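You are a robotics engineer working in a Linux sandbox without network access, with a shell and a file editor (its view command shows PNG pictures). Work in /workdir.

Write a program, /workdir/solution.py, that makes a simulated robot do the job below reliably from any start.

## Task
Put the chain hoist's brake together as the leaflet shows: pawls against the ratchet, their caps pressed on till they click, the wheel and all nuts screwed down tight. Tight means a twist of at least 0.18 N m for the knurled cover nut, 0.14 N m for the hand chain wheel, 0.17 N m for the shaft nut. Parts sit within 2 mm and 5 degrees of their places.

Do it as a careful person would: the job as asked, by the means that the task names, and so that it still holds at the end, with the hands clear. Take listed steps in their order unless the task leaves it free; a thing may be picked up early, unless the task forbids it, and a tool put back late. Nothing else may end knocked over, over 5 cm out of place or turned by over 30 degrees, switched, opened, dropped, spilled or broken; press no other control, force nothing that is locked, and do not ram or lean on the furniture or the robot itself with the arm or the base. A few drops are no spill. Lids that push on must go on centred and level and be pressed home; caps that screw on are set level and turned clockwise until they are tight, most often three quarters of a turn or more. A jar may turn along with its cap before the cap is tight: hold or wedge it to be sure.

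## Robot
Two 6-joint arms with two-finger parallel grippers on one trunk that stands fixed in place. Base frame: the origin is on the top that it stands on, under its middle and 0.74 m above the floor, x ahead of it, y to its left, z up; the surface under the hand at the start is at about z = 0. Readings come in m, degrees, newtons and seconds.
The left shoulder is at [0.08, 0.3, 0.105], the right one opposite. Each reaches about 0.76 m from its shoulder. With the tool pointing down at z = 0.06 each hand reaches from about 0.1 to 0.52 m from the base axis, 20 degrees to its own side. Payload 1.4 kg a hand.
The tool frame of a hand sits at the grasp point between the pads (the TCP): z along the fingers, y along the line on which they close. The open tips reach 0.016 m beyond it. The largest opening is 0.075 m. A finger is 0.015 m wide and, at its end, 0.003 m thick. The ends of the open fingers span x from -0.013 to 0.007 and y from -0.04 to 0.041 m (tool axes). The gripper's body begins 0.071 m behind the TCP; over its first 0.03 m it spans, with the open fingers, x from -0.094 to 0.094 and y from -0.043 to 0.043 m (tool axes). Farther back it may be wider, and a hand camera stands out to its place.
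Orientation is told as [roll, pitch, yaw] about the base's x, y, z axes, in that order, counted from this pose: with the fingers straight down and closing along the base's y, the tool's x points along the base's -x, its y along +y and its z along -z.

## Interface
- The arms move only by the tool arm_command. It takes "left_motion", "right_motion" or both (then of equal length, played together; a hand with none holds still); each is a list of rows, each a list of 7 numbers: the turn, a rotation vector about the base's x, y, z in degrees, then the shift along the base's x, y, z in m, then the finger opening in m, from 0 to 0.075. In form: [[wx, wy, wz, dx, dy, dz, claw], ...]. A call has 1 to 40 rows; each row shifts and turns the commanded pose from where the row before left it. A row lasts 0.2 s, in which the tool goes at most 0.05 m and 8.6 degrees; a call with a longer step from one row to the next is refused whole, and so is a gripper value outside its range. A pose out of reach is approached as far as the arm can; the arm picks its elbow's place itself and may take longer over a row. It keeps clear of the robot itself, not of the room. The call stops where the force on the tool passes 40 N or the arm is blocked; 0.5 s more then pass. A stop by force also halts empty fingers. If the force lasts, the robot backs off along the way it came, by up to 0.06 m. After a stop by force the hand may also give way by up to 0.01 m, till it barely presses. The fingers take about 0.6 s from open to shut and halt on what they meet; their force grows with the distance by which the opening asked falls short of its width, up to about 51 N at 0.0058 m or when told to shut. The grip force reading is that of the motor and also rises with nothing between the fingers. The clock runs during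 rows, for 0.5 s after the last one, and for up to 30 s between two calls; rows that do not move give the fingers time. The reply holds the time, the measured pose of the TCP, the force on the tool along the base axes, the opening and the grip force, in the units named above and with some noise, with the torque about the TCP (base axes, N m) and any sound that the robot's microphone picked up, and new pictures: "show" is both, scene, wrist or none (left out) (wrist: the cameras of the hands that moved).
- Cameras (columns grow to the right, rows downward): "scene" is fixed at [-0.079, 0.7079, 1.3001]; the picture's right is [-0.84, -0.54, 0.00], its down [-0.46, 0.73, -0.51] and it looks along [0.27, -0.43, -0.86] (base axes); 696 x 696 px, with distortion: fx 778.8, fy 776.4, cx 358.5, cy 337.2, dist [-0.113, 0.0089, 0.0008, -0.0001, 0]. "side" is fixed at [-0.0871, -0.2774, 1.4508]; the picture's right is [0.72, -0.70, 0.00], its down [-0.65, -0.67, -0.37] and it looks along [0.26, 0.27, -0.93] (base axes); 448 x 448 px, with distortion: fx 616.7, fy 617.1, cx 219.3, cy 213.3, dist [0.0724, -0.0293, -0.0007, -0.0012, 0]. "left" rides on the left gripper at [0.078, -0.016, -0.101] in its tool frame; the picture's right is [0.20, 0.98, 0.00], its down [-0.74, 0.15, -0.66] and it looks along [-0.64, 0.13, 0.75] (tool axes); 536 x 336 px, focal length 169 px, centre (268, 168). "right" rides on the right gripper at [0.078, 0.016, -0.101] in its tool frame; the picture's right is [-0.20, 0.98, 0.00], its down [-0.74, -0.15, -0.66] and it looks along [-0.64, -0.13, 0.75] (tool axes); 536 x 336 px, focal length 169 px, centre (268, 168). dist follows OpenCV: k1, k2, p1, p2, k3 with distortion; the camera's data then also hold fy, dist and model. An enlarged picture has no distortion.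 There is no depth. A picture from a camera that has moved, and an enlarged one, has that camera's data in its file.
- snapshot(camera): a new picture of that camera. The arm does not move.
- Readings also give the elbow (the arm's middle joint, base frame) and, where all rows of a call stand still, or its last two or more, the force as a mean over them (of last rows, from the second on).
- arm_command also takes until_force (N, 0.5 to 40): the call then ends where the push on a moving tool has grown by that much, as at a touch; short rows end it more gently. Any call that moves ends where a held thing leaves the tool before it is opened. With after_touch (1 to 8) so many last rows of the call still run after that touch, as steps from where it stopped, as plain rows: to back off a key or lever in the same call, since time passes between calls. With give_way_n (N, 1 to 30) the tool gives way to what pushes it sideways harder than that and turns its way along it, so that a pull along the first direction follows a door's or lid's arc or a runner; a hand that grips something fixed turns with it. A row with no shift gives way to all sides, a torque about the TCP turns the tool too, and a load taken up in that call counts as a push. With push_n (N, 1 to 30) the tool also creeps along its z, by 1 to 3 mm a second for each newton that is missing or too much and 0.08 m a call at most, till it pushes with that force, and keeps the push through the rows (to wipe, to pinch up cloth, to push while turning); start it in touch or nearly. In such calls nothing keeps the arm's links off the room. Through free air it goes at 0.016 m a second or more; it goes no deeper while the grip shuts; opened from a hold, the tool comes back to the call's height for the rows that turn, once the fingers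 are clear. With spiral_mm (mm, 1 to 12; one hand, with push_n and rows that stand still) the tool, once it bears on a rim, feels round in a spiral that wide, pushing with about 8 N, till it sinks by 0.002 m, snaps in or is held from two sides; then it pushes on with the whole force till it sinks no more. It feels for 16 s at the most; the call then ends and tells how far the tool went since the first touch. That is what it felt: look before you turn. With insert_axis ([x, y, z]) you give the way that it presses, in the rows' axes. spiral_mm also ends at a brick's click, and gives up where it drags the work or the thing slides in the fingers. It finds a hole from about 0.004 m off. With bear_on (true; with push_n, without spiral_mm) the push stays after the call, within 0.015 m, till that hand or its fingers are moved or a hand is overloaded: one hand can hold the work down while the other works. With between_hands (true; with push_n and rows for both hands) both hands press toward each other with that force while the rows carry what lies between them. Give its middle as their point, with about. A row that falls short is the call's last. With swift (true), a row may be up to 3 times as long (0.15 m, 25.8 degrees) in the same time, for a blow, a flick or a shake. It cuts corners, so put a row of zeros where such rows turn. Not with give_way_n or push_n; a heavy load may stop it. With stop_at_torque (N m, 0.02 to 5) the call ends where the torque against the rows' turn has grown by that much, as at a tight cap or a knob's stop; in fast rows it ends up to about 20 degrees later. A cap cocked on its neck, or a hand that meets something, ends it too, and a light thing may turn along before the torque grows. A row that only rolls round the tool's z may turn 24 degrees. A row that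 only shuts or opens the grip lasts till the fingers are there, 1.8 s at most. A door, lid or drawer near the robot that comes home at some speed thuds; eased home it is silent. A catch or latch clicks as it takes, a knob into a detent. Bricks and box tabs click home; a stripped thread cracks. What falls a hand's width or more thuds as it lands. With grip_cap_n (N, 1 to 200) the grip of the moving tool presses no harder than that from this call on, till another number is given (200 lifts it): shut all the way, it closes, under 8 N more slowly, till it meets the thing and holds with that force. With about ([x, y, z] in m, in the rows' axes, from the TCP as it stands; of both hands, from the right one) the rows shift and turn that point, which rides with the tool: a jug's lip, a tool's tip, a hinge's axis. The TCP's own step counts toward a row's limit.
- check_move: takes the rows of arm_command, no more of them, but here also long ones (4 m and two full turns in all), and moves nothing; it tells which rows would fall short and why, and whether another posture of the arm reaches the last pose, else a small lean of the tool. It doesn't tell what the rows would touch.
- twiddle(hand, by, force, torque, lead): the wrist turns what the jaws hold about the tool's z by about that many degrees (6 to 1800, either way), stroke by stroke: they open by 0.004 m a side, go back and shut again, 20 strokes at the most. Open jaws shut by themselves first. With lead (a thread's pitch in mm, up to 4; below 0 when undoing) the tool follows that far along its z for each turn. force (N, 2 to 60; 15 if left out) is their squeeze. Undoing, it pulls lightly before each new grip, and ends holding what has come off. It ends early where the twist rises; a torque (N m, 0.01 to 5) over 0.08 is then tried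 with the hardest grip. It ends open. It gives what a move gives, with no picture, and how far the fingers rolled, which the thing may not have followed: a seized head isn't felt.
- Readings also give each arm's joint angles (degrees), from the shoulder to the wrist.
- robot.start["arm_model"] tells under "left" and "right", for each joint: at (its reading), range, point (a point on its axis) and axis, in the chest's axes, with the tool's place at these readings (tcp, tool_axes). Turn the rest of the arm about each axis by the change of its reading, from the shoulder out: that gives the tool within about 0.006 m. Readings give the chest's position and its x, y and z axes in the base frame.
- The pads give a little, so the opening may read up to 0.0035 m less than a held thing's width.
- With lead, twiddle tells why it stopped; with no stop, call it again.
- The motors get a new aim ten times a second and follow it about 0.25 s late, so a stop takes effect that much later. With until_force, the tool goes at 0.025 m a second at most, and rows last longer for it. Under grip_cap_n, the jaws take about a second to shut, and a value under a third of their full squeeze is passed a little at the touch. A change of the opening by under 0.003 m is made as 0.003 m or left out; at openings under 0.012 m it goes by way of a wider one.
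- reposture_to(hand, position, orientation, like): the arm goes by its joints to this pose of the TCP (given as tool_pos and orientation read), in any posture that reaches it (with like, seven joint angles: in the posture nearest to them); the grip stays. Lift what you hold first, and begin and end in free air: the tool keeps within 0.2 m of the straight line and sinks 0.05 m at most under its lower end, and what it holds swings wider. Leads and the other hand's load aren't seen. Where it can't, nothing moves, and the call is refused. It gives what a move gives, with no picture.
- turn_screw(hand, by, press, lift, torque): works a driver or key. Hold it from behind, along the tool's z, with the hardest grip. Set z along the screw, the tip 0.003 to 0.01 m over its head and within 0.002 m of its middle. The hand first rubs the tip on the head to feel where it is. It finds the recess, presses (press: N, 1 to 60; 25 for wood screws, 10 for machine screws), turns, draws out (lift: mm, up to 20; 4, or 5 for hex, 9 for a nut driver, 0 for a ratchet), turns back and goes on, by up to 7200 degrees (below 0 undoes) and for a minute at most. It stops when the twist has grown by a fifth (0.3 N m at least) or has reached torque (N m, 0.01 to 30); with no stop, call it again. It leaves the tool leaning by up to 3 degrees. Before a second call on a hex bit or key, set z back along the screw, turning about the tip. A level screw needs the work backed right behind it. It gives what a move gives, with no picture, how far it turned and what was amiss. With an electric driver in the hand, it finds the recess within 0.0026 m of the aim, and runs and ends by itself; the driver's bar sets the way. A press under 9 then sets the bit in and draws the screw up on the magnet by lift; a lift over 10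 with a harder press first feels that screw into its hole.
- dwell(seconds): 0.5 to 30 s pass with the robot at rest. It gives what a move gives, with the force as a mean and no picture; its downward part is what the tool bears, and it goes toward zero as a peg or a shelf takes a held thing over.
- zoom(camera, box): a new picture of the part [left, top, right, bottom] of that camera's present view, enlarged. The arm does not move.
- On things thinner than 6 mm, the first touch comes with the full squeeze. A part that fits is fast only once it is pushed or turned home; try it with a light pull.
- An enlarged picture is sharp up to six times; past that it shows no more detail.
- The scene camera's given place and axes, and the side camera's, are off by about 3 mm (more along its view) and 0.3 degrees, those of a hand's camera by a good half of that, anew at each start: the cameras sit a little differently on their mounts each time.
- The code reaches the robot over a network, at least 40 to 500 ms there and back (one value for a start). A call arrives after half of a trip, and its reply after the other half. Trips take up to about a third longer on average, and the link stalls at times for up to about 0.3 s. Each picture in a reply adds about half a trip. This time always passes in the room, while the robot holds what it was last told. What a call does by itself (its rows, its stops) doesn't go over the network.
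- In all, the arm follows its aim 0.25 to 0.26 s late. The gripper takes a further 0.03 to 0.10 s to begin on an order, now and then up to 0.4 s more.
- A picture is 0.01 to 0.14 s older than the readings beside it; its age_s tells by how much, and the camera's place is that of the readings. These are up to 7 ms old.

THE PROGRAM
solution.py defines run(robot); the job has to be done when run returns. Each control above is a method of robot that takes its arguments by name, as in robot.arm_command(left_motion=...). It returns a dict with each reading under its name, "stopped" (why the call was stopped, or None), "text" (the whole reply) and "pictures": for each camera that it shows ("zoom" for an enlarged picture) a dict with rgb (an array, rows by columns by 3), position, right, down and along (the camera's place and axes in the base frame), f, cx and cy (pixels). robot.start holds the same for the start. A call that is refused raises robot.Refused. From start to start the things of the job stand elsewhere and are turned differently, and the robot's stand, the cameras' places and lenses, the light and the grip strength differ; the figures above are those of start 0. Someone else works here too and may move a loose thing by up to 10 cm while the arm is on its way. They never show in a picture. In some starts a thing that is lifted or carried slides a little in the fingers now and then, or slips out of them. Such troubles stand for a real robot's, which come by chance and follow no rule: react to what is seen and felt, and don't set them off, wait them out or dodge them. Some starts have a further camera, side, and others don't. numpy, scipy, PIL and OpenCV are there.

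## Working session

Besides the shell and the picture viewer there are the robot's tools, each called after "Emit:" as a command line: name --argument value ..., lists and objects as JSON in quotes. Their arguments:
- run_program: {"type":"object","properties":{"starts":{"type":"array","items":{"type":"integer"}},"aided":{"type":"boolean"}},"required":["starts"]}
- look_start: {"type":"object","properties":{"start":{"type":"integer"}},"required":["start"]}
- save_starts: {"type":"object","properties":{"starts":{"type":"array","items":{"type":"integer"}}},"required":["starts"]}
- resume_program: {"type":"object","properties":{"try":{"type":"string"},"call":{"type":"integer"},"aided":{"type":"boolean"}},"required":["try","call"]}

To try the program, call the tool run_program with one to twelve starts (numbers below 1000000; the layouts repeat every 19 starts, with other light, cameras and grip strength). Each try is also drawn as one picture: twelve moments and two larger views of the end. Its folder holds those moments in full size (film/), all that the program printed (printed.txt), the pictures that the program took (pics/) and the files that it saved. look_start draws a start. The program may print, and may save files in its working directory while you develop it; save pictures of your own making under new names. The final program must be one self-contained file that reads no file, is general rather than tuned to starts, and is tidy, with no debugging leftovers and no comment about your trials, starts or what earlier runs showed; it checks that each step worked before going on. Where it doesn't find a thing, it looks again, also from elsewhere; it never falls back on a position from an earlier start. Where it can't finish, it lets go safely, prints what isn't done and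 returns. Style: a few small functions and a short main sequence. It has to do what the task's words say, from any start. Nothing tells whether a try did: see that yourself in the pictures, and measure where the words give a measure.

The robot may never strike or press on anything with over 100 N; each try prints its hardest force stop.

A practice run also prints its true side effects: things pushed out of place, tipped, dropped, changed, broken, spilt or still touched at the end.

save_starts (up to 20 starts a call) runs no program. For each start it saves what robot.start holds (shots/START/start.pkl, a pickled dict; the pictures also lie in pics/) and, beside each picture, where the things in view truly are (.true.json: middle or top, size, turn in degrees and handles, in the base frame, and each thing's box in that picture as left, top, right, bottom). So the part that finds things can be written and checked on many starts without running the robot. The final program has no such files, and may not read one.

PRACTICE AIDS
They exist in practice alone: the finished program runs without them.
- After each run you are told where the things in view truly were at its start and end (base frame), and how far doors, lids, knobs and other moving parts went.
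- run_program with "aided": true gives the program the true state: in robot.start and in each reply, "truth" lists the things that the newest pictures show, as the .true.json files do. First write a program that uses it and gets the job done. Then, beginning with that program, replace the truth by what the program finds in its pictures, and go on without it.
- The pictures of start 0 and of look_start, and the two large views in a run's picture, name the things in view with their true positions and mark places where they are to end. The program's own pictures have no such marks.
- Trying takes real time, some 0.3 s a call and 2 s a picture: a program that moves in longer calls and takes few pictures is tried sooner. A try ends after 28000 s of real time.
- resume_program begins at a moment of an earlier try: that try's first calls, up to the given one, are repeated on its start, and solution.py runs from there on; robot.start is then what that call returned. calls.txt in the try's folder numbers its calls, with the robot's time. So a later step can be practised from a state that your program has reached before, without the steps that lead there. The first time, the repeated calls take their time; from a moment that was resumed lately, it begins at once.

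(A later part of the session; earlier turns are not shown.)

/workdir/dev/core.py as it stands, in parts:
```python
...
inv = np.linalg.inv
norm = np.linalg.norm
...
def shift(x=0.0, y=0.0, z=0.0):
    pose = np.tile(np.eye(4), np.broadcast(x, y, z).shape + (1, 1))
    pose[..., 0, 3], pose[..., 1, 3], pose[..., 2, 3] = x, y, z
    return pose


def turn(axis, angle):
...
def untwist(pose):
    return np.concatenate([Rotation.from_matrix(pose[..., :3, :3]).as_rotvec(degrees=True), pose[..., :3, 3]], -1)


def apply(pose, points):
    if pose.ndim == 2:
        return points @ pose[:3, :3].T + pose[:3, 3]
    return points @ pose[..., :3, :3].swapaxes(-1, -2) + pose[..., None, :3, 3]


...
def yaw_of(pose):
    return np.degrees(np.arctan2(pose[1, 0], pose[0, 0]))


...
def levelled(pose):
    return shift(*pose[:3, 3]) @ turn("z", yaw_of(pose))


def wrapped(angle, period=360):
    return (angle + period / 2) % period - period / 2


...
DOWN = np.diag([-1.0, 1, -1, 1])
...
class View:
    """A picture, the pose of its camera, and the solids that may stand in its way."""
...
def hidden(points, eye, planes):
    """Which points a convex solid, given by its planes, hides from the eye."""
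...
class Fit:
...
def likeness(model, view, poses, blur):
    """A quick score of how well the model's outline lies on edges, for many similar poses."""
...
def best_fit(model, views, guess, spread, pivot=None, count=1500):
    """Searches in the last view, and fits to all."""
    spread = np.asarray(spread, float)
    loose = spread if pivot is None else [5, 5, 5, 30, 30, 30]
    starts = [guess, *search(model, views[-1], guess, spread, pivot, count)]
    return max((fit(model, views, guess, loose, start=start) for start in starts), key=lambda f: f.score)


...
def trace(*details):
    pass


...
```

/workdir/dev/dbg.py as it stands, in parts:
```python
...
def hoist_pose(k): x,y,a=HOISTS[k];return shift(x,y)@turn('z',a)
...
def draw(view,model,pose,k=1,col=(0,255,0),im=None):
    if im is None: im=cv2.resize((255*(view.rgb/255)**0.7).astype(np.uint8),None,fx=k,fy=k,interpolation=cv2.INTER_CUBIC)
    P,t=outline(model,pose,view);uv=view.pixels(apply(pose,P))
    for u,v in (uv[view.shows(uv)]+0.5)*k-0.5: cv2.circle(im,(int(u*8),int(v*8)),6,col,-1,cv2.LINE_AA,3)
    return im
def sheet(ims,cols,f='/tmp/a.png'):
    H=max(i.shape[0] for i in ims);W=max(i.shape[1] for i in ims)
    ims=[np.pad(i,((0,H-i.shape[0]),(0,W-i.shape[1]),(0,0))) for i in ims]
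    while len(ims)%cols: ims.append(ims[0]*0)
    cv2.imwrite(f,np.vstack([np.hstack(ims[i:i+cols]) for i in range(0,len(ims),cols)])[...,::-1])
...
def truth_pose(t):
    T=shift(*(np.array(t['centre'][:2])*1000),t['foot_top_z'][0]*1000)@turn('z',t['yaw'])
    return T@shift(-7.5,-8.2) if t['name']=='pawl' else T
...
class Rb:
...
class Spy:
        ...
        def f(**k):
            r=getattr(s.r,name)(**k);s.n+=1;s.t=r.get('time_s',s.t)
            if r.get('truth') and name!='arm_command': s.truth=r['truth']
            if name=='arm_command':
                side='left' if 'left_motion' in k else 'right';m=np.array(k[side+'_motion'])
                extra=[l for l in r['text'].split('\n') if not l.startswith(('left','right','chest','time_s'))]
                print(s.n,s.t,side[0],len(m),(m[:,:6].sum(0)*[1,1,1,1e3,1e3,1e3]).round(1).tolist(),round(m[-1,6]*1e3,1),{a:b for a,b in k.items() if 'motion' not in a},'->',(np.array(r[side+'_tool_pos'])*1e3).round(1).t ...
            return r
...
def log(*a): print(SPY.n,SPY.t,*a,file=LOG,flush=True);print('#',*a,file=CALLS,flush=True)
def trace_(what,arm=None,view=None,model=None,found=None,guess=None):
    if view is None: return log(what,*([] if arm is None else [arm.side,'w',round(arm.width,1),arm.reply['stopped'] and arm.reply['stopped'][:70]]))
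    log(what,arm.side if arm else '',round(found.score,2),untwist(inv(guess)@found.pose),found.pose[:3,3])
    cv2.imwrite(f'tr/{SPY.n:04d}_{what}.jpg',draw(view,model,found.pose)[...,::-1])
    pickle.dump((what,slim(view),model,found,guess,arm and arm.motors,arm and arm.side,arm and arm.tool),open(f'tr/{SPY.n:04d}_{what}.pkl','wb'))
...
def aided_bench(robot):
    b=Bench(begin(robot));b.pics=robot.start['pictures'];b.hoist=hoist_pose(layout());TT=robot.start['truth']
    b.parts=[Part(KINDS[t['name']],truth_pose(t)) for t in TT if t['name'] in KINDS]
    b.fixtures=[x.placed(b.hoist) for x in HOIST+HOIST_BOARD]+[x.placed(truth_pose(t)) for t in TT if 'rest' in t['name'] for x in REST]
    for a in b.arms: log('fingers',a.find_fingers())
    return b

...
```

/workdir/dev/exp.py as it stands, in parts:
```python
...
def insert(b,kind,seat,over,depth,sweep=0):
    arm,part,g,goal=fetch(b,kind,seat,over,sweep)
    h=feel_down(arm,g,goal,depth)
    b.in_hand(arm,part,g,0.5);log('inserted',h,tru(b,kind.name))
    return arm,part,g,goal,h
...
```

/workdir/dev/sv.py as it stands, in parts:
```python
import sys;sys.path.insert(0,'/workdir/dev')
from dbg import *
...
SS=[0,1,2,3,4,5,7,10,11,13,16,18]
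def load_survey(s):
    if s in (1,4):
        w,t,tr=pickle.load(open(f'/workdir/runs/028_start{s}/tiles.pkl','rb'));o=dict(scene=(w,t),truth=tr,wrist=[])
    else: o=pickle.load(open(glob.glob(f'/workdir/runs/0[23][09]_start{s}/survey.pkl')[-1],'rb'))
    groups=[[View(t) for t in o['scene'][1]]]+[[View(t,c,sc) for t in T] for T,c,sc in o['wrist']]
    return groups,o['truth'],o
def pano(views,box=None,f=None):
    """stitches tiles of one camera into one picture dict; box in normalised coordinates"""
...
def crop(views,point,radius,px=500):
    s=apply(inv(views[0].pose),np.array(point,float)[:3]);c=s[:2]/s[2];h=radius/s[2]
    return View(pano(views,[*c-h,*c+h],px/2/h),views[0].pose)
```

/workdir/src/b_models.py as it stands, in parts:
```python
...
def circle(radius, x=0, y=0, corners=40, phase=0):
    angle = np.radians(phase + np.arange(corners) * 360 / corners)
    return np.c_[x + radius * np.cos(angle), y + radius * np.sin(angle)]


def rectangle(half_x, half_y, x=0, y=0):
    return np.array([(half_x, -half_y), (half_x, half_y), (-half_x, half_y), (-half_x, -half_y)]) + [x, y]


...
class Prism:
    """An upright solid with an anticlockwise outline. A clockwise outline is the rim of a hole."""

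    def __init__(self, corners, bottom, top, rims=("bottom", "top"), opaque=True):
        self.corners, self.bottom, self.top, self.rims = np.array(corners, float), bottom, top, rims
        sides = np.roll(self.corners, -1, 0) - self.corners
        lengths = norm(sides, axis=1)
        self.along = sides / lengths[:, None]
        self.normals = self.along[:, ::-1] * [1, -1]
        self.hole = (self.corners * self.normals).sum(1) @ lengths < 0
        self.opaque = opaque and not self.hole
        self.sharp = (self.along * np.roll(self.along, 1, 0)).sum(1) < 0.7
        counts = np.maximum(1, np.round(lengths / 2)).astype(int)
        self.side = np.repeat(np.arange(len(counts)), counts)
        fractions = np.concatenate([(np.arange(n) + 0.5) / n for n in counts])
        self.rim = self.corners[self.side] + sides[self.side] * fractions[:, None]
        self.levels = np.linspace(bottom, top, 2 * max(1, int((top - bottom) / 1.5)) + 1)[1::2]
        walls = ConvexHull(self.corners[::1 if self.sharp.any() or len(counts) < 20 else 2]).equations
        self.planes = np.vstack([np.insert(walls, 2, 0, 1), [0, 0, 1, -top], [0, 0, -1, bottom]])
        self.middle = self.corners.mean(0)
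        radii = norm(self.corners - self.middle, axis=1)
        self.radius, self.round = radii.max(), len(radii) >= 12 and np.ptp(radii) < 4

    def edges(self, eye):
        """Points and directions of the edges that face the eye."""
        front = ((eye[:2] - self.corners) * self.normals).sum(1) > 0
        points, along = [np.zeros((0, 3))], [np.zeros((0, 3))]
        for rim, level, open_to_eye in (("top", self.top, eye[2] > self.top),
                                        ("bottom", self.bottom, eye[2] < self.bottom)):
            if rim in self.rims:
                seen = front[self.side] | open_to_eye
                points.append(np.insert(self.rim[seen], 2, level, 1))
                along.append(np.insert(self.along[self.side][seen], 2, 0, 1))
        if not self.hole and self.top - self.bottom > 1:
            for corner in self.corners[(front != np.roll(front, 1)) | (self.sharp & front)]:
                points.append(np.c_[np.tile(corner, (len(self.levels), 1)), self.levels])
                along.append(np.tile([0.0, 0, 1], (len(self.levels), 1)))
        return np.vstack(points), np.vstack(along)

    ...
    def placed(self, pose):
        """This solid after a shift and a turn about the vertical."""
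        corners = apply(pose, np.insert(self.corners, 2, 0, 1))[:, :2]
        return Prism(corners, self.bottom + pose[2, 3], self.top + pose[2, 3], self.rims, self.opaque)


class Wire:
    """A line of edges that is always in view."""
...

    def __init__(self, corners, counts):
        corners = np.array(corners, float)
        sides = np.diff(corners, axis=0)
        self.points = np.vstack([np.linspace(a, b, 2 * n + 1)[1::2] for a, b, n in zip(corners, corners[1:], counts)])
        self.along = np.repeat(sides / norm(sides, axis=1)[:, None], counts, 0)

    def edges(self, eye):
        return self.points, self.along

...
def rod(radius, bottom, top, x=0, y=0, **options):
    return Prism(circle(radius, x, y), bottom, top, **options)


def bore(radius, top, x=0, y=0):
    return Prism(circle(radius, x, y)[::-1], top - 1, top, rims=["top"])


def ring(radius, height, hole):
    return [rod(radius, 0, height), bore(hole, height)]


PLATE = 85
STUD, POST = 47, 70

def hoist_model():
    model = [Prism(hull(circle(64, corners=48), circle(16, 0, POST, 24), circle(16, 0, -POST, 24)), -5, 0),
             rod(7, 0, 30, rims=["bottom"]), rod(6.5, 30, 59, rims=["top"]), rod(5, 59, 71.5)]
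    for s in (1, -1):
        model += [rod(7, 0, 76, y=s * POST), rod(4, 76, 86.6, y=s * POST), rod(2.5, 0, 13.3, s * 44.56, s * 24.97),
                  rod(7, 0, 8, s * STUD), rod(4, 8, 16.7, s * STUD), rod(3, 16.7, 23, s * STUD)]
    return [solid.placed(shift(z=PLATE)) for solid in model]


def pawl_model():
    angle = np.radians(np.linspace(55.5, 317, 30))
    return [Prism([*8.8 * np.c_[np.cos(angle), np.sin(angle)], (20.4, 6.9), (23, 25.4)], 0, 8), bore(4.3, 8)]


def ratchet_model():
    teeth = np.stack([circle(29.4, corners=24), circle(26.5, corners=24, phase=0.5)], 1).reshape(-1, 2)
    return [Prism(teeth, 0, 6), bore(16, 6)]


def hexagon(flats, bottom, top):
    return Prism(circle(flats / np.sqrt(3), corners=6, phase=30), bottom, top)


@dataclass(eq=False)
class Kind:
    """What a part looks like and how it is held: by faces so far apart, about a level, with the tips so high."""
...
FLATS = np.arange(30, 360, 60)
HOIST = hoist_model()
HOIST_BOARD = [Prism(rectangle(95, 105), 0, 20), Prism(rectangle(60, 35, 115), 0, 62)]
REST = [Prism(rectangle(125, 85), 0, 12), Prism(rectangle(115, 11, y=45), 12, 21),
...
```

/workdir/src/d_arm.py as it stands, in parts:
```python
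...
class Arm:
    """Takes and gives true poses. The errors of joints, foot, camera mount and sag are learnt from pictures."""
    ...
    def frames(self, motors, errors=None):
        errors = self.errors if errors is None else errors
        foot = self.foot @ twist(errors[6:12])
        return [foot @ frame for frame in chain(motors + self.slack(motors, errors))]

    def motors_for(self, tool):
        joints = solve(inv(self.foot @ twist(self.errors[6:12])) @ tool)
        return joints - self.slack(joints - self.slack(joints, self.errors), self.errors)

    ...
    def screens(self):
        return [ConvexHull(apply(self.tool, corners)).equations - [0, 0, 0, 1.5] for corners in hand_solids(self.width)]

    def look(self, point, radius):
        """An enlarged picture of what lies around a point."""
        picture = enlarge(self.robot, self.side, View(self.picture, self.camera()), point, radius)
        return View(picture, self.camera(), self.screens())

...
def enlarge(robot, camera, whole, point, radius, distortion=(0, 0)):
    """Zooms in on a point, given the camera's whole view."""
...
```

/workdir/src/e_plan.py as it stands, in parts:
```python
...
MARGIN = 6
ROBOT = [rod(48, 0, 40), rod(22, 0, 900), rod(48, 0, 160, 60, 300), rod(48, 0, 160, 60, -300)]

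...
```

View /tmp/a.png

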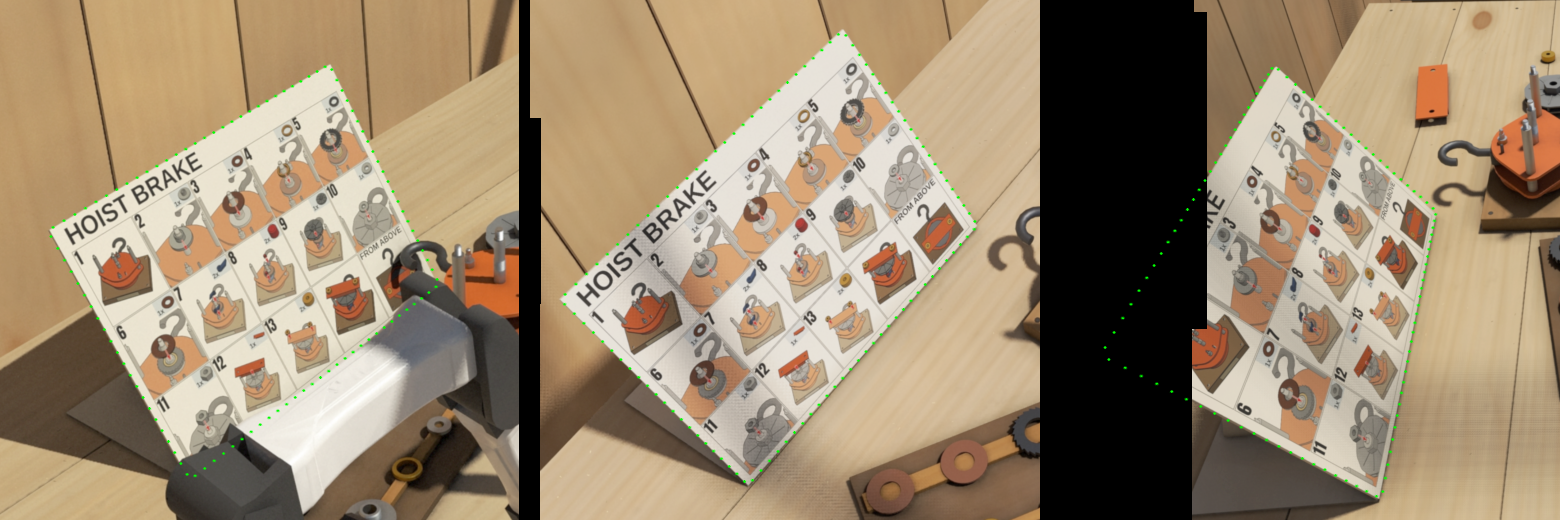

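```bash
cd /workdir; python3 - <<'E'
import re
p='src/b_models.py';s=open(p).read()
s=s.replace('''    def __init__(self, corners, bottom, top, rims=("bottom", "top"), opaque=True):
        self.corners, self.bottom, self.top, self.rims = np.array(corners, float), bottom, top, rims
''','''    def __init__(self, corners, bottom, top, rims=("bottom", "top"), tint=None):
        self.corners, self.bottom, self.top, self.rims, self.tint = np.array(corners, float), bottom, top, rims, tint
''')
s=s.replace('''        self.hole = (self.corners * self.normals).sum(1) @ lengths < 0
        self.opaque = opaque and not self.hole
''','''        self.opaque = (self.corners * self.normals).sum(1) @ lengths > 0
''')
s=s.replace("if not self.hole and self.top","if self.opaque and self.top")
s=s.replace('''        self.radius, self.round = radii.max(), len(radii) >= 12 and np.ptp(radii) < 4
''','''        self.radius, self.round = radii.max(), len(radii) >= 12 and np.ptp(radii) < 4
        spots = self.rim[::len(self.rim) // 12 + 1]
        self.face = np.insert(self.middle + 0.75 * (spots - self.middle), 2, top, 1)
''')
s=s.replace("self.rims, self.opaque)","self.rims, self.tint)")
s=s.replace('''    def __init__(self, corners, counts):
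        corners = np.array(corners, float)
''','''    def __init__(self, corners, counts, tint=None):
        corners, self.tint = np.array(corners, float), tint
''')
s=s.replace('''counts, 0)

    def edges''','''counts, 0)
        self.face = 0.9 * self.points[::5] + 0.1 * self.points.mean(0)

    def edges''')
s=s.replace('''def ring(radius, height, hole):
    return [rod(radius, 0, height), bore(hole, height)]


PLATE = 85
''','''def ring(radius, height, hole, tint):
    return [rod(radius, 0, height, tint=tint), bore(hole, height)]


# Tints are the logarithms of red over green and of blue over green, less those of the table.
STEEL, PAPER, BLUE, RED = (-.14, .27), (-.1, .2), (-.4, .62), (.95, .15)
ORANGE, BRASS, BROWN = (.6, -.4), (.2, -.65), (.36, 0)
PLATE = 85
''')
s=s.replace("circle(16, 0, -POST, 24)), -5, 0),","circle(16, 0, -POST, 24)), -5, 0, tint=ORANGE),")
s=s.replace("(23, 25.4)], 0, 8), bore","(23, 25.4)], 0, 8, tint=BLUE), bore")
s=s.replace("Prism(teeth, 0, 6)","Prism(teeth, 0, 6, tint=STEEL)")
s=s.replace("phase=30), bottom, top)","phase=30), bottom, top, tint=STEEL)")
a=s.index("HOIST_BOARD =");b=s.index("@dataclass(eq=False)\nclass Part")
s=s[:a]+'''HOIST_STAND = [Prism(rectangle(75, 100), 0, 23), rod(64, 23, 80, rims=[]), rod(28, 59, 68, 119), bore(17, 68, 119)]
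HOIST_ROOM = [Prism(rectangle(45, 10, 60), 0, 70)]
REST = [Prism(rectangle(125, 85), 0, 12), Prism(rectangle(115, 11, y=45), 12, 21),
        Prism(rectangle(115, 6, y=-45), 12, 21)]
LEAFLET = [Wire([(0, -210, 3), (0, 210, 3), (150, 210, 260), (150, -210, 260), (0, -210, 3)], [30, 22, 30, 22], PAPER)]
LEAFLET_ROOM = [Prism(rectangle(100 - 12.5 * k, 210, 100 + 12.5 * k), 43 * k, 43 * k + 43) for k in range(6)]
HUB = Kind("brake hub", [rod(26, 0, 6, tint=STEEL), rod(11, 6, 16.2), bore(7.2, 17.8)], 22, 12, 7.5)
DISC = Kind("friction disc", ring(26, 3, 11.4, BROWN), 52, 1.5, -1.5)
BUSH = Kind("bronze bush", ring(14.9, 6, 11.25, BRASS), 29.8, 3.5, 0.5)
RATCHET = Kind("ratchet ring", ratchet_model(), 58.5, 3.5, 0.5)
PAWL = Kind("pawl", pawl_model(), 17.6, 5, 1, np.array([43, 30, 17, 223, 210, 197]), 360)
CAP = Kind("pawl cap", [rod(7.45, 0, 10.5, rims=["bottom"], tint=RED), rod(6.2, 11.9, 12, rims=["top"])], 14.9, 7, 2)
WHEEL = Kind("hand chain wheel", [hexagon(29.8, 25, 39), bore(6.95, 39), Prism(circle(53, corners=12), 11, 14),
                                  Prism(circle(53, corners=12), 22, 25, tint=STEEL)], 30, 34, 29, FLATS + 60)
WASHER = Kind("check washer", ring(13, 4, 5.2, STEEL), 26, 2.2, 0)
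SHAFT_NUT = Kind("shaft nut", [hexagon(24, 0, 11), bore(5.25, 11)], 24, 6.5, 1.5, FLATS)
GUARD = Kind("wheel guard", [Prism(rectangle(87.8, 26.85), 14.3, 17, tint=ORANGE), bore(4.8, 17, POST),
                             bore(4.8, 17, -POST), Prism(rectangle(60, 26.85), 0, 14.3, ["bottom"])],
             54, 11, 4, np.array([0, 180]), 180)
COVER_NUT = Kind("knurled cover nut", [rod(13.3, 3, 13, tint=BRASS), rod(8.9, 0, 3, rims=["bottom"]), bore(4.2, 13)],
                 26.6, 8.5, 3)
ON_REST = [(HUB, shift(-85, -45, 21)), (BUSH, shift(-5, -45, 21)), (WASHER, shift(70, -45, 21)),
           (DISC, shift(-88, 45, 21)), (DISC, shift(-2, 45, 21)), (RATCHET, shift(87, 45, 21))]
ON_TABLE = [GUARD, WHEEL, PAWL, PAWL, CAP, CAP, COVER_NUT, COVER_NUT, SHAFT_NUT]


'''+s[b:]
open(p,'w').write(s)
p='src/e_plan.py';s=open(p).read()
s=s.replace('''ROBOT = [rod(48, 0, 40), rod(22, 0, 900), rod(48, 0, 160, 60, 300), rod(48, 0, 160, 60, -300)]''',
'''ROBOT = [rod(48, 0, 40), rod(22, 0, 900), *(rod(48, 0, 160, 60, y) for y in (300, -300)),
         *(Prism(rectangle(36, 100, 60, y), 0, 8) for y in (300, -300))]''')
open(p,'w').write(s)
p='src/d_arm.py';s=open(p).read()
s=s.replace('''    def look(self, point, radius):''','''    def bulk(self):
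        """Rough screens for the whole arm."""
        joints = [frame[:3, 3] for frame in self.frames(self.motors)[:4]] + [apply(self.tool, np.array([-44, 0, -90.0]))]
        cube = np.array(list(itertools.product((-36, 36), repeat=3)))
        return [ConvexHull(np.vstack([a + cube, b + cube])).equations for a, b in zip(joints, joints[1:])] + self.screens()

    def look(self, point, radius):''')
open(p,'w').write(s)
E
cat > src/e_seek.py <<'E'
# ---------------------------------------------------------------- seeking things in a whole picture

def grid(step, xs=(-50, 680), ys=(-660, 660)):
    return shift(*(axis.ravel() for axis in np.meshgrid(np.arange(*xs, step), np.arange(*ys, step))))


def tints_of(view):
    logs = np.log(view.image + 8)
    return logs[..., ::2] - logs[..., 1:2]


def resemblance(tints, tint):
    along, across = np.moveaxis(tints @ [[tint[0], tint[1]], [tint[1], -tint[0]]] / np.dot(tint, tint), -1, 0)
    return np.exp(-0.5 * ((along - 1) / 0.45) ** 2 - 0.5 * (across / 0.25) ** 2).astype(np.float32)


def lookup(image, pixels):
    columns, rows = np.moveaxis(np.round(pixels).astype(int), -1, 0)
    return image[rows.clip(0, image.shape[0] - 1), columns.clip(0, image.shape[1] - 1)]


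class Overview:
    """A camera's whole picture. Things are first sought in it by colour, then checked in enlargements."""

    def __init__(self, robot, camera, picture, pose, screens):
        self.robot, self.camera, self.view = robot, camera, View(picture, pose)
        self.distortion = picture.get("dist", (0, 0))
        pixels = np.stack(np.meshgrid(*(np.arange(2, n, 4) for n in self.view.size)), -1)
        rays = np.insert((pixels - self.view.lens[:2, 2]) / self.view.lens.diagonal()[:2], 2, 1, -1)
        rays = rays.reshape(-1, 3) @ self.view.pose[:3, :3].T
        self.ground = self.view.pose[:3, 3] + rays * self.view.pose[2, 3] / (-rays[:, 2:]).clip(0.1)
        self.open = np.zeros(pixels.shape[:2], bool)
        self.open[1:-1, 1:-1] = True
        self.cover(screens)
        table = self.view.pixels(grid(10, (100, 520), (-500, 500))[:, :3, 3])
        table = table[lookup(self.open, table / 4 - 0.5)]
        light = lookup(self.view.image, table).sum(1)
        self.table = np.median(lookup(tints_of(self.view), table[light >= np.median(light)]), 0)

    def cover(self, screens):
        for planes in screens:
            self.open[self.open] = ~hidden(self.ground[self.open.ravel()], self.view.pose[:3, 3], planes)
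        self.view.screens += screens

    def colour(self, model, view, poses):
        """How much the model's faces have their tints, and its surroundings have not, for many poses."""
        tints, scores = tints_of(view) - self.table, []
        for solid in model:
            if solid.tint:
                image, middle = resemblance(tints, solid.tint), solid.face.mean(0)
                away = solid.face - middle
                around = middle + away * (1.5 + 6 / norm(away, axis=1, keepdims=True)) - [0, 0, min(middle[2], 13) / 2]
                inner, outer = apply(poses, solid.face), apply(poses, around)
                seen = lookup(self.open, self.view.pixels(inner) / 4 - 0.5)
                scores.append((seen * lookup(image, view.pixels(inner))).sum(1) / (0.7 * seen.sum(1) + 0.3 * len(away))
                              - 0.6 * lookup(image, view.pixels(outer)).mean(1))
        return np.mean(scores, 0)

    def candidates(self, model, places, yaws, apart):
        """Poses at which the model looks likely, best first."""
        poses, scores = [], []
        for yaw in yaws:
            turned = places @ turn("z", yaw)
            colour = self.colour(model, self.view, turned)
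            best = np.argsort(-colour)[:len(turned) // 25 + 1]
            poses.append(turned[best])
            scores.append(colour[best] + likeness(model, self.view, turned[best], 1.5))
        poses, scores = np.concatenate(poses), np.concatenate(scores)
        while scores.max() > 0.15:
            pose = poses[scores.argmax()]
            yield pose
            scores[norm(poses[:, :2, 3] - pose[:2, 3], axis=1) < apart] = 0

    def find(self, model, places, yaws, size, tries=4):
        """The best fit of a model of that size, which stands at one of the places and about one of the yaws."""
        best, step = Fit(None), norm(places[1, :2, 3] - places[0, :2, 3])
        spread = [.1, .1, np.diff(yaws).min() / 1.5 if len(yaws) > 1 else 20, step + 1, step + 1, .5]
        for pose in itertools.islice(self.candidates(model, places, yaws, size), tries):
            middle = apply(pose, np.mean([solid.face.mean(0) for solid in model if solid.tint], 0))
            picture = enlarge(self.robot, self.camera, self.view, middle, 1.2 * size + 10, self.distortion)
            view = View(picture, self.view.pose, self.view.screens)
            found = best_fit(model, [view], pose, spread, count=600)
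            edges = found.score
            found.score *= np.sqrt(np.clip(2 * self.colour(model, view, found.pose[None])[0], 0.1, 1))
            trace("found", None, view, model, found, pose, edges)
            found.pose = shift(z=pose[2, 3] - found.pose[2, 3]) @ levelled(found.pose)
            best = max(best, found, key=lambda f: f.score)
            if best.score > 0.55:
                break
        return best


E
cat dev/build.py; python3 dev/build.py; sed -i 's/HOIST+HOIST_BOARD/HOIST+HOIST_STAND+HOIST_ROOM/; s/guess=None):/guess=None,*more):/' dev/dbg.py
cat >> dev/sv.py <<'E'
class Fake:
    def __init__(s,views,whole): s.views=views;s.w=whole;s.n=0
    def zoom(s,camera,box):
        s.n+=1;w=s.w;K=np.array([[w['f'],0,w['cx']],[0,w.get('fy',w['f']),w['cy']],[0,0,1]])
        n=cv2.undistortPoints(np.array(box,float).reshape(2,1,2),K,np.array(w.get('dist',[0.]*5))).reshape(4)
        return {'pictures':{'zoom':pano(s.views,n,min(w['rgb'].shape[1]/(n[2]-n[0]),s.views[0].lens[0,0]))}}
def overviews(s):
    groups,tr,o=load_survey(s);rb=Rb(s);arms=[Arm(rb,x) for x in ('left','right')]
    for a in arms: a.motors=a.motors_for(shift(90,630*a.outward,140)@turn('z',85*a.outward)@DOWN)
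    sc=[x.planes for x in ROBOT];w=o['scene'][0]
    O=[Overview(Fake(groups[0],w),'scene',w,None,sc+arms[0].bulk()+arms[1].bulk())]
    for i,g in enumerate(groups[1:]):
        w=pano(g,[-268/169,-168/169,268/169,168/169],169)
        O.append(Overview(Fake(g,w),'w',w,g[0].pose,sc+g[0].screens+arms[i//2].bulk()))
    return O,tr
E
cat > /tmp/t.py <<'E'
import sys;sys.path.insert(0,'/workdir/dev')
from sv import *
LOADED=REST+[x.placed(p) for k,p in ON_REST for x in k.model]
ims=[]
for s in SS:
    O,tr=overviews(s);o=O[0];t0=time.time();L=[]
    core.trace=lambda w,a,v,m,f,p,e:L.append((round(e,2),round(f.score,2)))
    h=o.find(HOIST+HOIST_STAND,grid(8,(220,500),(-350,350)),np.arange(-80,81,10),130)
    print(s,'hoist',np.array(L).tolist(),h.pose[:2,3],round(yaw_of(h.pose)),end=' | ');L.clear()
    im=draw(o.view,HOIST+HOIST_STAND,h.pose)
    o.cover([x.placed(h.pose).planes for x in HOIST+HOIST_STAND if x.opaque])
    e=o.find(LEAFLET,grid(12,(300,760),(-500,700)),np.arange(-72,73,6),260)
    print('leaf',np.array(L).tolist(),end=' | ');L.clear()
    if e.pose is not None: draw(o.view,LEAFLET,e.pose,im=im);o.cover([x.placed(e.pose).planes for x in LEAFLET_ROOM])
    r=o.find(LOADED,grid(10,(100,600),(-620,620)),np.arange(0,360,8),150);R=[truth_pose(t) for t in tr if 'rest' in t['name']][0]
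    print('rest',np.array(L).tolist(),untwist(inv(R)@r.pose)[2:5] if r.pose is not None else '',round(time.time()-t0))
    if r.pose is not None: draw(o.view,REST,r.pose,im=im)
    ims.append(cv2.resize(im,(400,400),interpolation=cv2.INTER_AREA))
sheet(ims,4)
E
time python3 /tmp/t.py
```

```text
import glob
open('/workdir/dev/core.py','w').write(''.join(open(f).read() for f in sorted(glob.glob('/workdir/src/[a-z]_*.py'))).rstrip()+'\n')
0 hoist [[0.63, 0.51], [0.08, 0.06]] [364.34  39.76] 0 | leaf [[0.55, 0.55]] | rest [[0.7, 0.7]] [-0.37  4.81  8.59] 13
1 hoist [[0.53, 0.53], [0.07, 0.05], [0.12, 0.07]] [357.77 152.69] 0 | leaf [[0.65, 0.65]] | rest [[0.61, 0.61]] [ 0.56 -1.73 -2.4 ] 14
2 hoist [[0.64, 0.33], [0.13, 0.05]] [361.19 149.97] 0 | leaf [[0.51, 0.51], [0.48, 0.36], [0.13, 0.07], [0.22, 0.15]] | rest [[0.68, 0.68]] [ 0.62 -0.33  1.02] 14
3 hoist [[0.65, 0.47], [0.16, 0.09], [0.1, 0.06]] [309.05 100.56] 0 | leaf [[0.64, 0.64]] | rest [[0.73, 0.73]] [ 0.45 -0.26 -1.86] 13
4 hoist [[0.13, 0.1], [0.11, 0.07]] [ 330.88 -121.35] -74 | leaf [[0.63, 0.63]] | rest [[0.66, 0.66]] [ 0.16 -0.68 -1.85] 13
5 hoist [[0.6, 0.54], [0.07, 0.06]] [361.72  49.79] 0 | leaf [[0.6, 0.6]] | rest [[0.61, 0.61]] [ 0.18 -0.82  0.58] 13
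7 hoist [[0.63, 0.33], [0.14, 0.08]] [ 362.84 -149.86] 0 | leaf [[0.58, 0.58]] | rest [[0.61, 0.61]] [0.33 2.92 1.85] 12
10 hoist [[0.51, 0.49], [0.11, 0.11]] [354.76 138.51] -45 | leaf [[0.65, 0.65]] | rest [[0.62, 0.62]] [-0.08  1.27 -7.1 ] 12
11 hoist [[0.59, 0.56]] [359.48  52.25] 0 | leaf [[0.46, 0.46], [0.35, 0.31], [0.39, 0.27]] | rest [[0.64, 0.64]] [-0.46 -3.37 -0.52] 13
13 hoist [[0.59, 0.51], [0.06, 0.06], [0.16, 0.11]] [308.71  -2.22] 0 | leaf [[0.54, 0.54], [0.51, 0.4], [0.36, 0.26], [0.25, 0.11]] | rest [[0.67, 0.67]] [-0.5   0.81 -1.51] 15
16 hoist [[0.54, 0.49], [0.14, 0.14]] [372.78  52.19] 0 | leaf [[0.64, 0.64]] | rest [[0.14, 0.05], [0.12, 0.08], [0.14, 0.07], [0.12, 0.06]] [141.35 502.12 -26.73] 16
18 hoist [[0.59, 0.59]] [361.14 202.39] -45 | leaf [[0.65, 0.65]] | rest [[0.64, 0.64]] [0.22 0.54 3.61] 10
real	2m49.655s
user	2m48.151s
sys	0m1.874s
```

View /tmp/a.png

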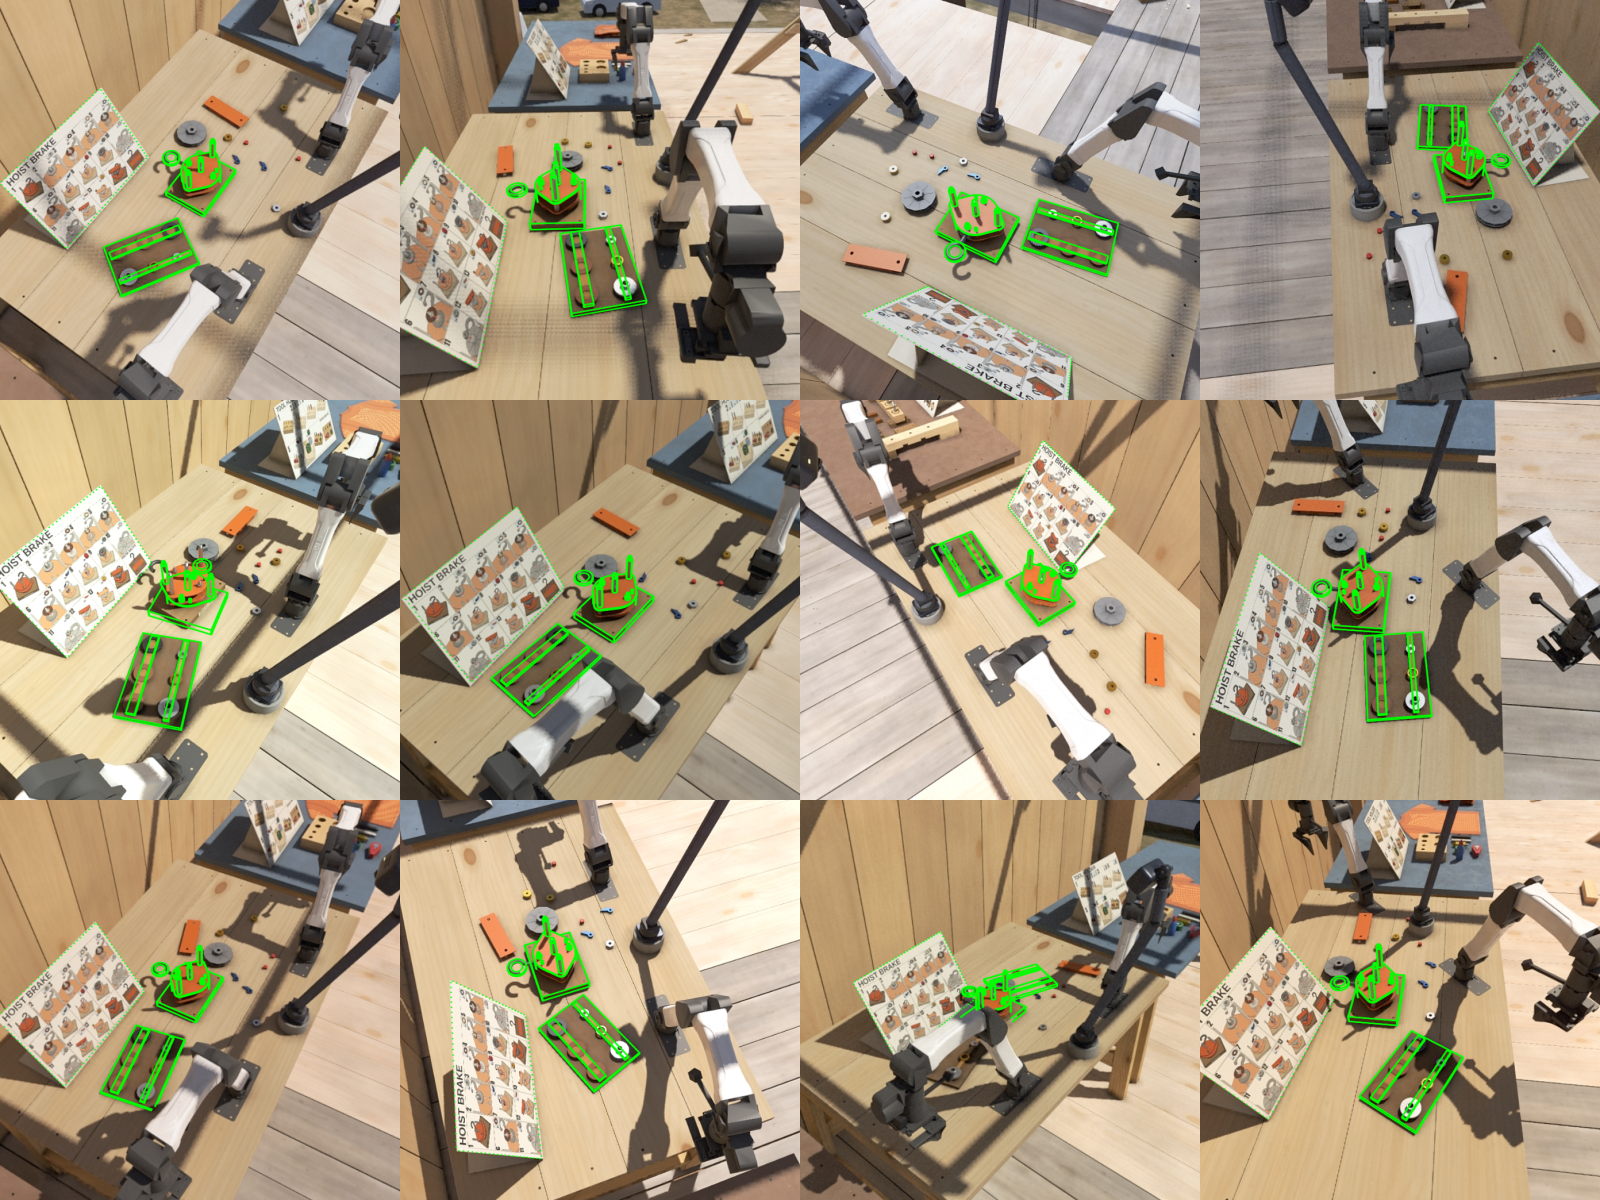

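```bash
cd /workdir; python3 - <<'E'
p='src/e_seek.py';s=open(p).read()
a=s.index("    def candidates");
s=s[:a]+'''    def candidates(self, model, places, yaws, size):
        """Poses at which the model looks likely, best first."""
        poses, scores, corner = [], [], np.array([(0, 0, 0), (size * (size > 60), 0, 0)])
        for yaw in yaws:
            turned = places @ turn("z", yaw)
            colour = self.colour(model, self.view, turned)
            best = np.argsort(-colour)[:len(turned) // 40 + 1]
            poses.append(turned[best])
            scores.append(0.7 * colour[best] + likeness(model, self.view, turned[best], 1.5))
        poses, scores = np.concatenate(poses), np.concatenate(scores)
        while scores.max() > 0.15:
            pose = poses[scores.argmax()]
            yield pose
            scores[norm(apply(poses, corner) - apply(pose, corner), axis=2).max(1) < 12 + size / 4] = 0

    def find(self, model, places, yaws, size):
        """The best fit of a model of that size, which stands at one of the places and about one of the yaws."""
        best, step = Fit(None), norm(places[1, :2, 3] - places[0, :2, 3])
        spread = [.1, .1, np.diff(yaws).min() / 1.5 if size > 60 else 120, step + 1, step + 1, .5]
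        for pose in itertools.islice(self.candidates(model, places, yaws, size), 5):
            middle = apply(pose, np.mean([solid.face.mean(0) for solid in model if solid.tint], 0))
            picture = enlarge(self.robot, self.camera, self.view, middle, 1.2 * size + 10, self.distortion)
            view = View(picture, self.view.pose, self.view.screens)
            found = best_fit(model, [view], pose, spread)
            edges = found.score
            found.score *= np.clip(0.4 + 2 * self.colour(model, view, found.pose[None])[0], 0.3, 1)
            found.pose = shift(z=pose[2, 3] - found.pose[2, 3]) @ levelled(found.pose)
            trace("found", None, view, model, found, pose, edges)
            best = max(best, found, key=lambda f: f.score)
            if best.score > 0.5:
                break
        return best


'''
open(p,'w').write(s)
E
python3 dev/build.py
cat > /tmp/t.py <<'E'
import sys;sys.path.insert(0,'/workdir/dev')
from sv import *
LOADED=REST+[x.placed(p) for k,p in ON_REST for x in k.model]
for s in map(int,sys.argv[1:]):
    O,tr=overviews(s);t0=time.time();L=[]
    core.trace=lambda w,a,v,m,f,p,e:L.append((e,f.score,f.pose))
    h=O[0].find(HOIST+HOIST_STAND,grid(8,(220,500),(-350,350)),np.arange(-80,81,10),130);e=O[0].find(LEAFLET,grid(12,(300,760),(-500,700)),np.arange(-72,73,6),260)
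    print(s,'hoist',round(h.score,2),h.pose[:2,3],'leaf',round(e.score,2));R=[truth_pose(t) for t in tr if 'rest' in t['name']][0]
    for i,o in enumerate(O[:1]+O[1:3]):
        o.cover([x.placed(h.pose).planes for x in HOIST+HOIST_STAND if x.opaque]+[x.placed(e.pose).planes for x in LEAFLET_ROOM]+[x.placed(R@p).planes-[0,0,0,3] for k,p in ON_REST for x in k.model if x.opaque])
        out=''
        for k in ON_TABLE:
            L.clear();f=o.find(k.model,grid(max(3,k.radius/8)),np.arange(0,180,12) if k is GUARD else np.arange(0,360,90) if k is PAWL else [0],k.radius)
            T=[truth_pose(t) for t in tr if t['name']==k.name]
            def err(p): return min(norm(t[:2,3]-p[:2,3])+(abs(wrapped(yaw_of(inv(t)@p),k.period))/3 if k.period else 0) for t in T)
            ok=[x for x in L if err(x[2])<20];bad=[x for x in L if err(x[2])>=20]
            out+=f" {k.name.split()[-1][:3]}:"+(f"{max(x[1] for x in ok)*100:.0f}e{err(max(ok,key=lambda x:x[1])[2]):.0f}" if ok else '-')+(f"!{max(x[1] for x in bad)*100:.0f}" if bad else '')
            if f.score>.4: o.cover([x.placed(f.pose).planes-[0,0,0,3] for x in k.model if x.opaque])
        print('  ',i,out,round(time.time()-t0),flush=True)
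E
export OMP_NUM_THREADS=1; (python3 /tmp/t.py 0 1 2 3 4 5 > /tmp/o1 2>&1 & python3 /tmp/t.py 7 10 11 13 16 18 > /tmp/o2 2>&1; wait); cat /tmp/o1 /tmp/o2
```

```text
0 hoist 0.63 [364.34  39.78] leaf 0.55
   0  gua:59e15 whe:32e14!20 paw:73e13 paw:70e11 cap:61e12 cap:60e13 nut:76e13 nut:78e14 nut:80e10 12
   1  gua:50e3 whe:36e2 paw:76e1 paw:67e3!31 cap:65e2 cap:46e2!17 nut:45e3!13 nut:-!15 nut:76e1 21
   2  gua:46e11!17 whe:-!15 paw:73e7 paw:70e9 cap:36e8!24 cap:36e8!21 nut:67e12 nut:-!16 nut:-!51 30
1 hoist 0.53 [357.77 152.7 ] leaf 0.65
   0  gua:61e16 whe:69e15 paw:63e14 paw:61e11!30 cap:52e14 cap:55e18 nut:81e18 nut:80e19 nut:78e9 11
2 hoist 0.42 [361.2  149.98] leaf 0.51
   0  gua:63e4 whe:41e3!16 paw:71e4 paw:71e3 cap:72e4 cap:68e4 nut:26e4!16 nut:26e4!16 nut:79e3 20
   1  gua:54e11 whe:58e8 paw:72e6 paw:73e6 cap:57e6 cap:58e5 nut:67e7 nut:67e10 nut:60e5 25
   2  gua:20e7!44 whe:50e8 paw:71e7 paw:70e9 cap:63e7 cap:61e6 nut:76e7 nut:-!18 nut:84e7 31
3 hoist 0.6 [309.06 100.57] leaf 0.64
   0  gua:85e1 whe:34e2!16 paw:73e1 paw:74e2 cap:67e2 cap:68e1 nut:74e1 nut:78e0 nut:81e1 12
   1  gua:73e4 whe:63e6 paw:79e3 paw:70e3 cap:61e3 cap:62e3 nut:75e3 nut:82e5 nut:72e3 17
   2  gua:74e6 whe:-!24 paw:74e6 paw:-!31 cap:-!22 cap:-!22 nut:69e5 nut:80e6 nut:78e7 25
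4 hoist 0.62 [ 357.03 -151.19] leaf 0.63
   0  gua:70e6 whe:40e6!19 paw:76e5 paw:78e5 cap:66e5 cap:66e5 nut:82e5 nut:82e5 nut:78e4 13
5 hoist 0.6 [361.72  49.79] leaf 0.55
   0  gua:60e6 whe:33e5!19 paw:77e4 paw:73e4 cap:66e5 cap:63e5 nut:72e7 nut:73e5 nut:76e4 12
   1  gua:83e3 whe:54e4 paw:82e1 paw:59e2 cap:49e2!15 cap:39e2!18 nut:81e2 nut:-!31 nut:64e2 19
   2  gua:65e4 whe:-!23 paw:72e4 paw:-!35 cap:62e3 cap:37e4!24 nut:75e3 nut:75e3 nut:60e3!26 27
7 hoist 0.43 [ 362.84 -149.86] leaf 0.58
   0  gua:68e3 whe:40e2 paw:73e2 paw:-!22 cap:50e4 cap:-!22 nut:72e3 nut:70e2 nut:-!25 22
   1  gua:-!29 whe:-!10 paw:69e0 paw:73e2 cap:-!21 cap:-!20 nut:-!24 nut:-!24 nut:-!39 33
   2  gua:51e2 whe:47e2 paw:60e0 paw:49e2!13 cap:61e1 cap:54e2 nut:68e2!23 nut:58e1!25 nut:65e0 42
10 hoist 0.51 [354.75 138.51] leaf 0.65
   0  gua:57e10 whe:44e9!9 paw:75e7 paw:77e8 cap:69e8 cap:69e9 nut:82e9 nut:82e9 nut:82e7 12
11 hoist 0.59 [359.48  52.24] leaf 0.48
   0  gua:73e3 whe:36e1!23 paw:70e1 paw:71e2!27 cap:66e2 cap:64e2 nut:72e2 nut:77e1 nut:-!27 15
   1  gua:60e3 whe:55e6 paw:62e2 paw:68e4 cap:61e2 cap:34e3!19 nut:50e3 nut:51e3 nut:68e1 21
   2  gua:47e18!31 whe:-!17 paw:66e4 paw:69e4 cap:32e4!19 cap:31e4!20 nut:48e4!15 nut:24e17!14 nut:-!31 34
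13 hoist 0.59 [308.71  -2.22] leaf 0.54
   0  gua:83e2 whe:37e2!18 paw:77e2 paw:73e2 cap:76e3 cap:71e2 nut:83e2 nut:76e3 nut:82e2 12
   1  gua:40e2 whe:55e5 paw:68e3 paw:68e3 cap:35e3!20 cap:35e3!20 nut:70e2 nut:61e1 nut:78e3 19
   2  gua:36e7!20 whe:-!18 paw:79e3 paw:-!33 cap:64e3 cap:44e3!21 nut:71e3 nut:71e5 nut:66e2 29
16 hoist 0.54 [372.8   52.17] leaf 0.65
   0  gua:58e13 whe:45e14!29 paw:72e13 paw:-!31 cap:60e13 cap:64e13 nut:72e14 nut:72e14 nut:75e12 13
   1  gua:-!17 whe:50e2 paw:84e3 paw:63e4 cap:59e3 cap:50e3 nut:68e5 nut:63e4 nut:57e3 20
   2  gua:61e1 whe:-!28 paw:-!50 paw:-!34 cap:65e1 cap:60e1 nut:64e2 nut:71e1 nut:83e2 27
18 hoist 0.59 [361.14 202.39] leaf 0.65
   0  gua:79e3 whe:45e2!26 paw:72e3 paw:73e2 cap:64e4 cap:67e5 nut:80e3 nut:80e3 nut:73e3 11
   1  gua:78e6 whe:-!12 paw:49e9!35 paw:-!25 cap:65e7 cap:55e7 nut:70e7 nut:74e6 nut:-!41 20
   2  gua:77e11 whe:-!14 paw:-!37 paw:-!38 cap:-!15 cap:-!15 nut:76e15 nut:78e15 nut:-!41 30
```

```bash
cd /workdir; cat > /tmp/t.py <<'E'
import sys;sys.path.insert(0,'/workdir/dev')
from sv import *
ims=[]
for s in (0,2,3,5,13,18):
    groups,tr,o=load_survey(s);T=[truth_pose(t) for t in tr if t['name']==WHEEL.name][0]
    v=crop(groups[0],T[:3,3]+[0,0,20],70,260);v.screens=[x.placed(hoist_pose(s)).planes for x in HOIST if x.opaque]
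    f=best_fit(WHEEL.model,[v],T,[.1,.1,3,8,8,.5]);print(s,round(f.score,2),untwist(inv(T)@f.pose)[2:],end=' ');ims.append(draw(v,WHEEL.model,f.pose,2))
    f=best_fit(WHEEL.model,[v],T@turn('z',17),[.1,.1,120,8,8,.5]);print(round(f.score,2),untwist(inv(T)@f.pose)[2:])
sheet(ims,3)
E
python3 /tmp/t.py
```

```text
0 0.29 [  0.99   5.68 -11.96   0.24] 0.27 [  7.8    5.3  -11.84   0.35]
2 0.39 [-0.76  3.36  1.    0.4 ] 0.39 [-0.86  3.38  0.99  0.41]
3 0.34 [-0.42  0.65  1.87  0.25] 0.34 [-0.55  0.7   1.87  0.26]
5 0.28 [-0.58 -0.26  5.25  0.22] 0.28 [-0.15 -0.35  5.22  0.24]
13 0.35 [-0.91  2.21 -0.71  0.31] 0.34 [58.62  2.27 -0.75  0.29]
18 0.37 [ 2.2  -0.01  2.24  1.17] 0.37 [62.75  0.01  2.03  1.06]
```

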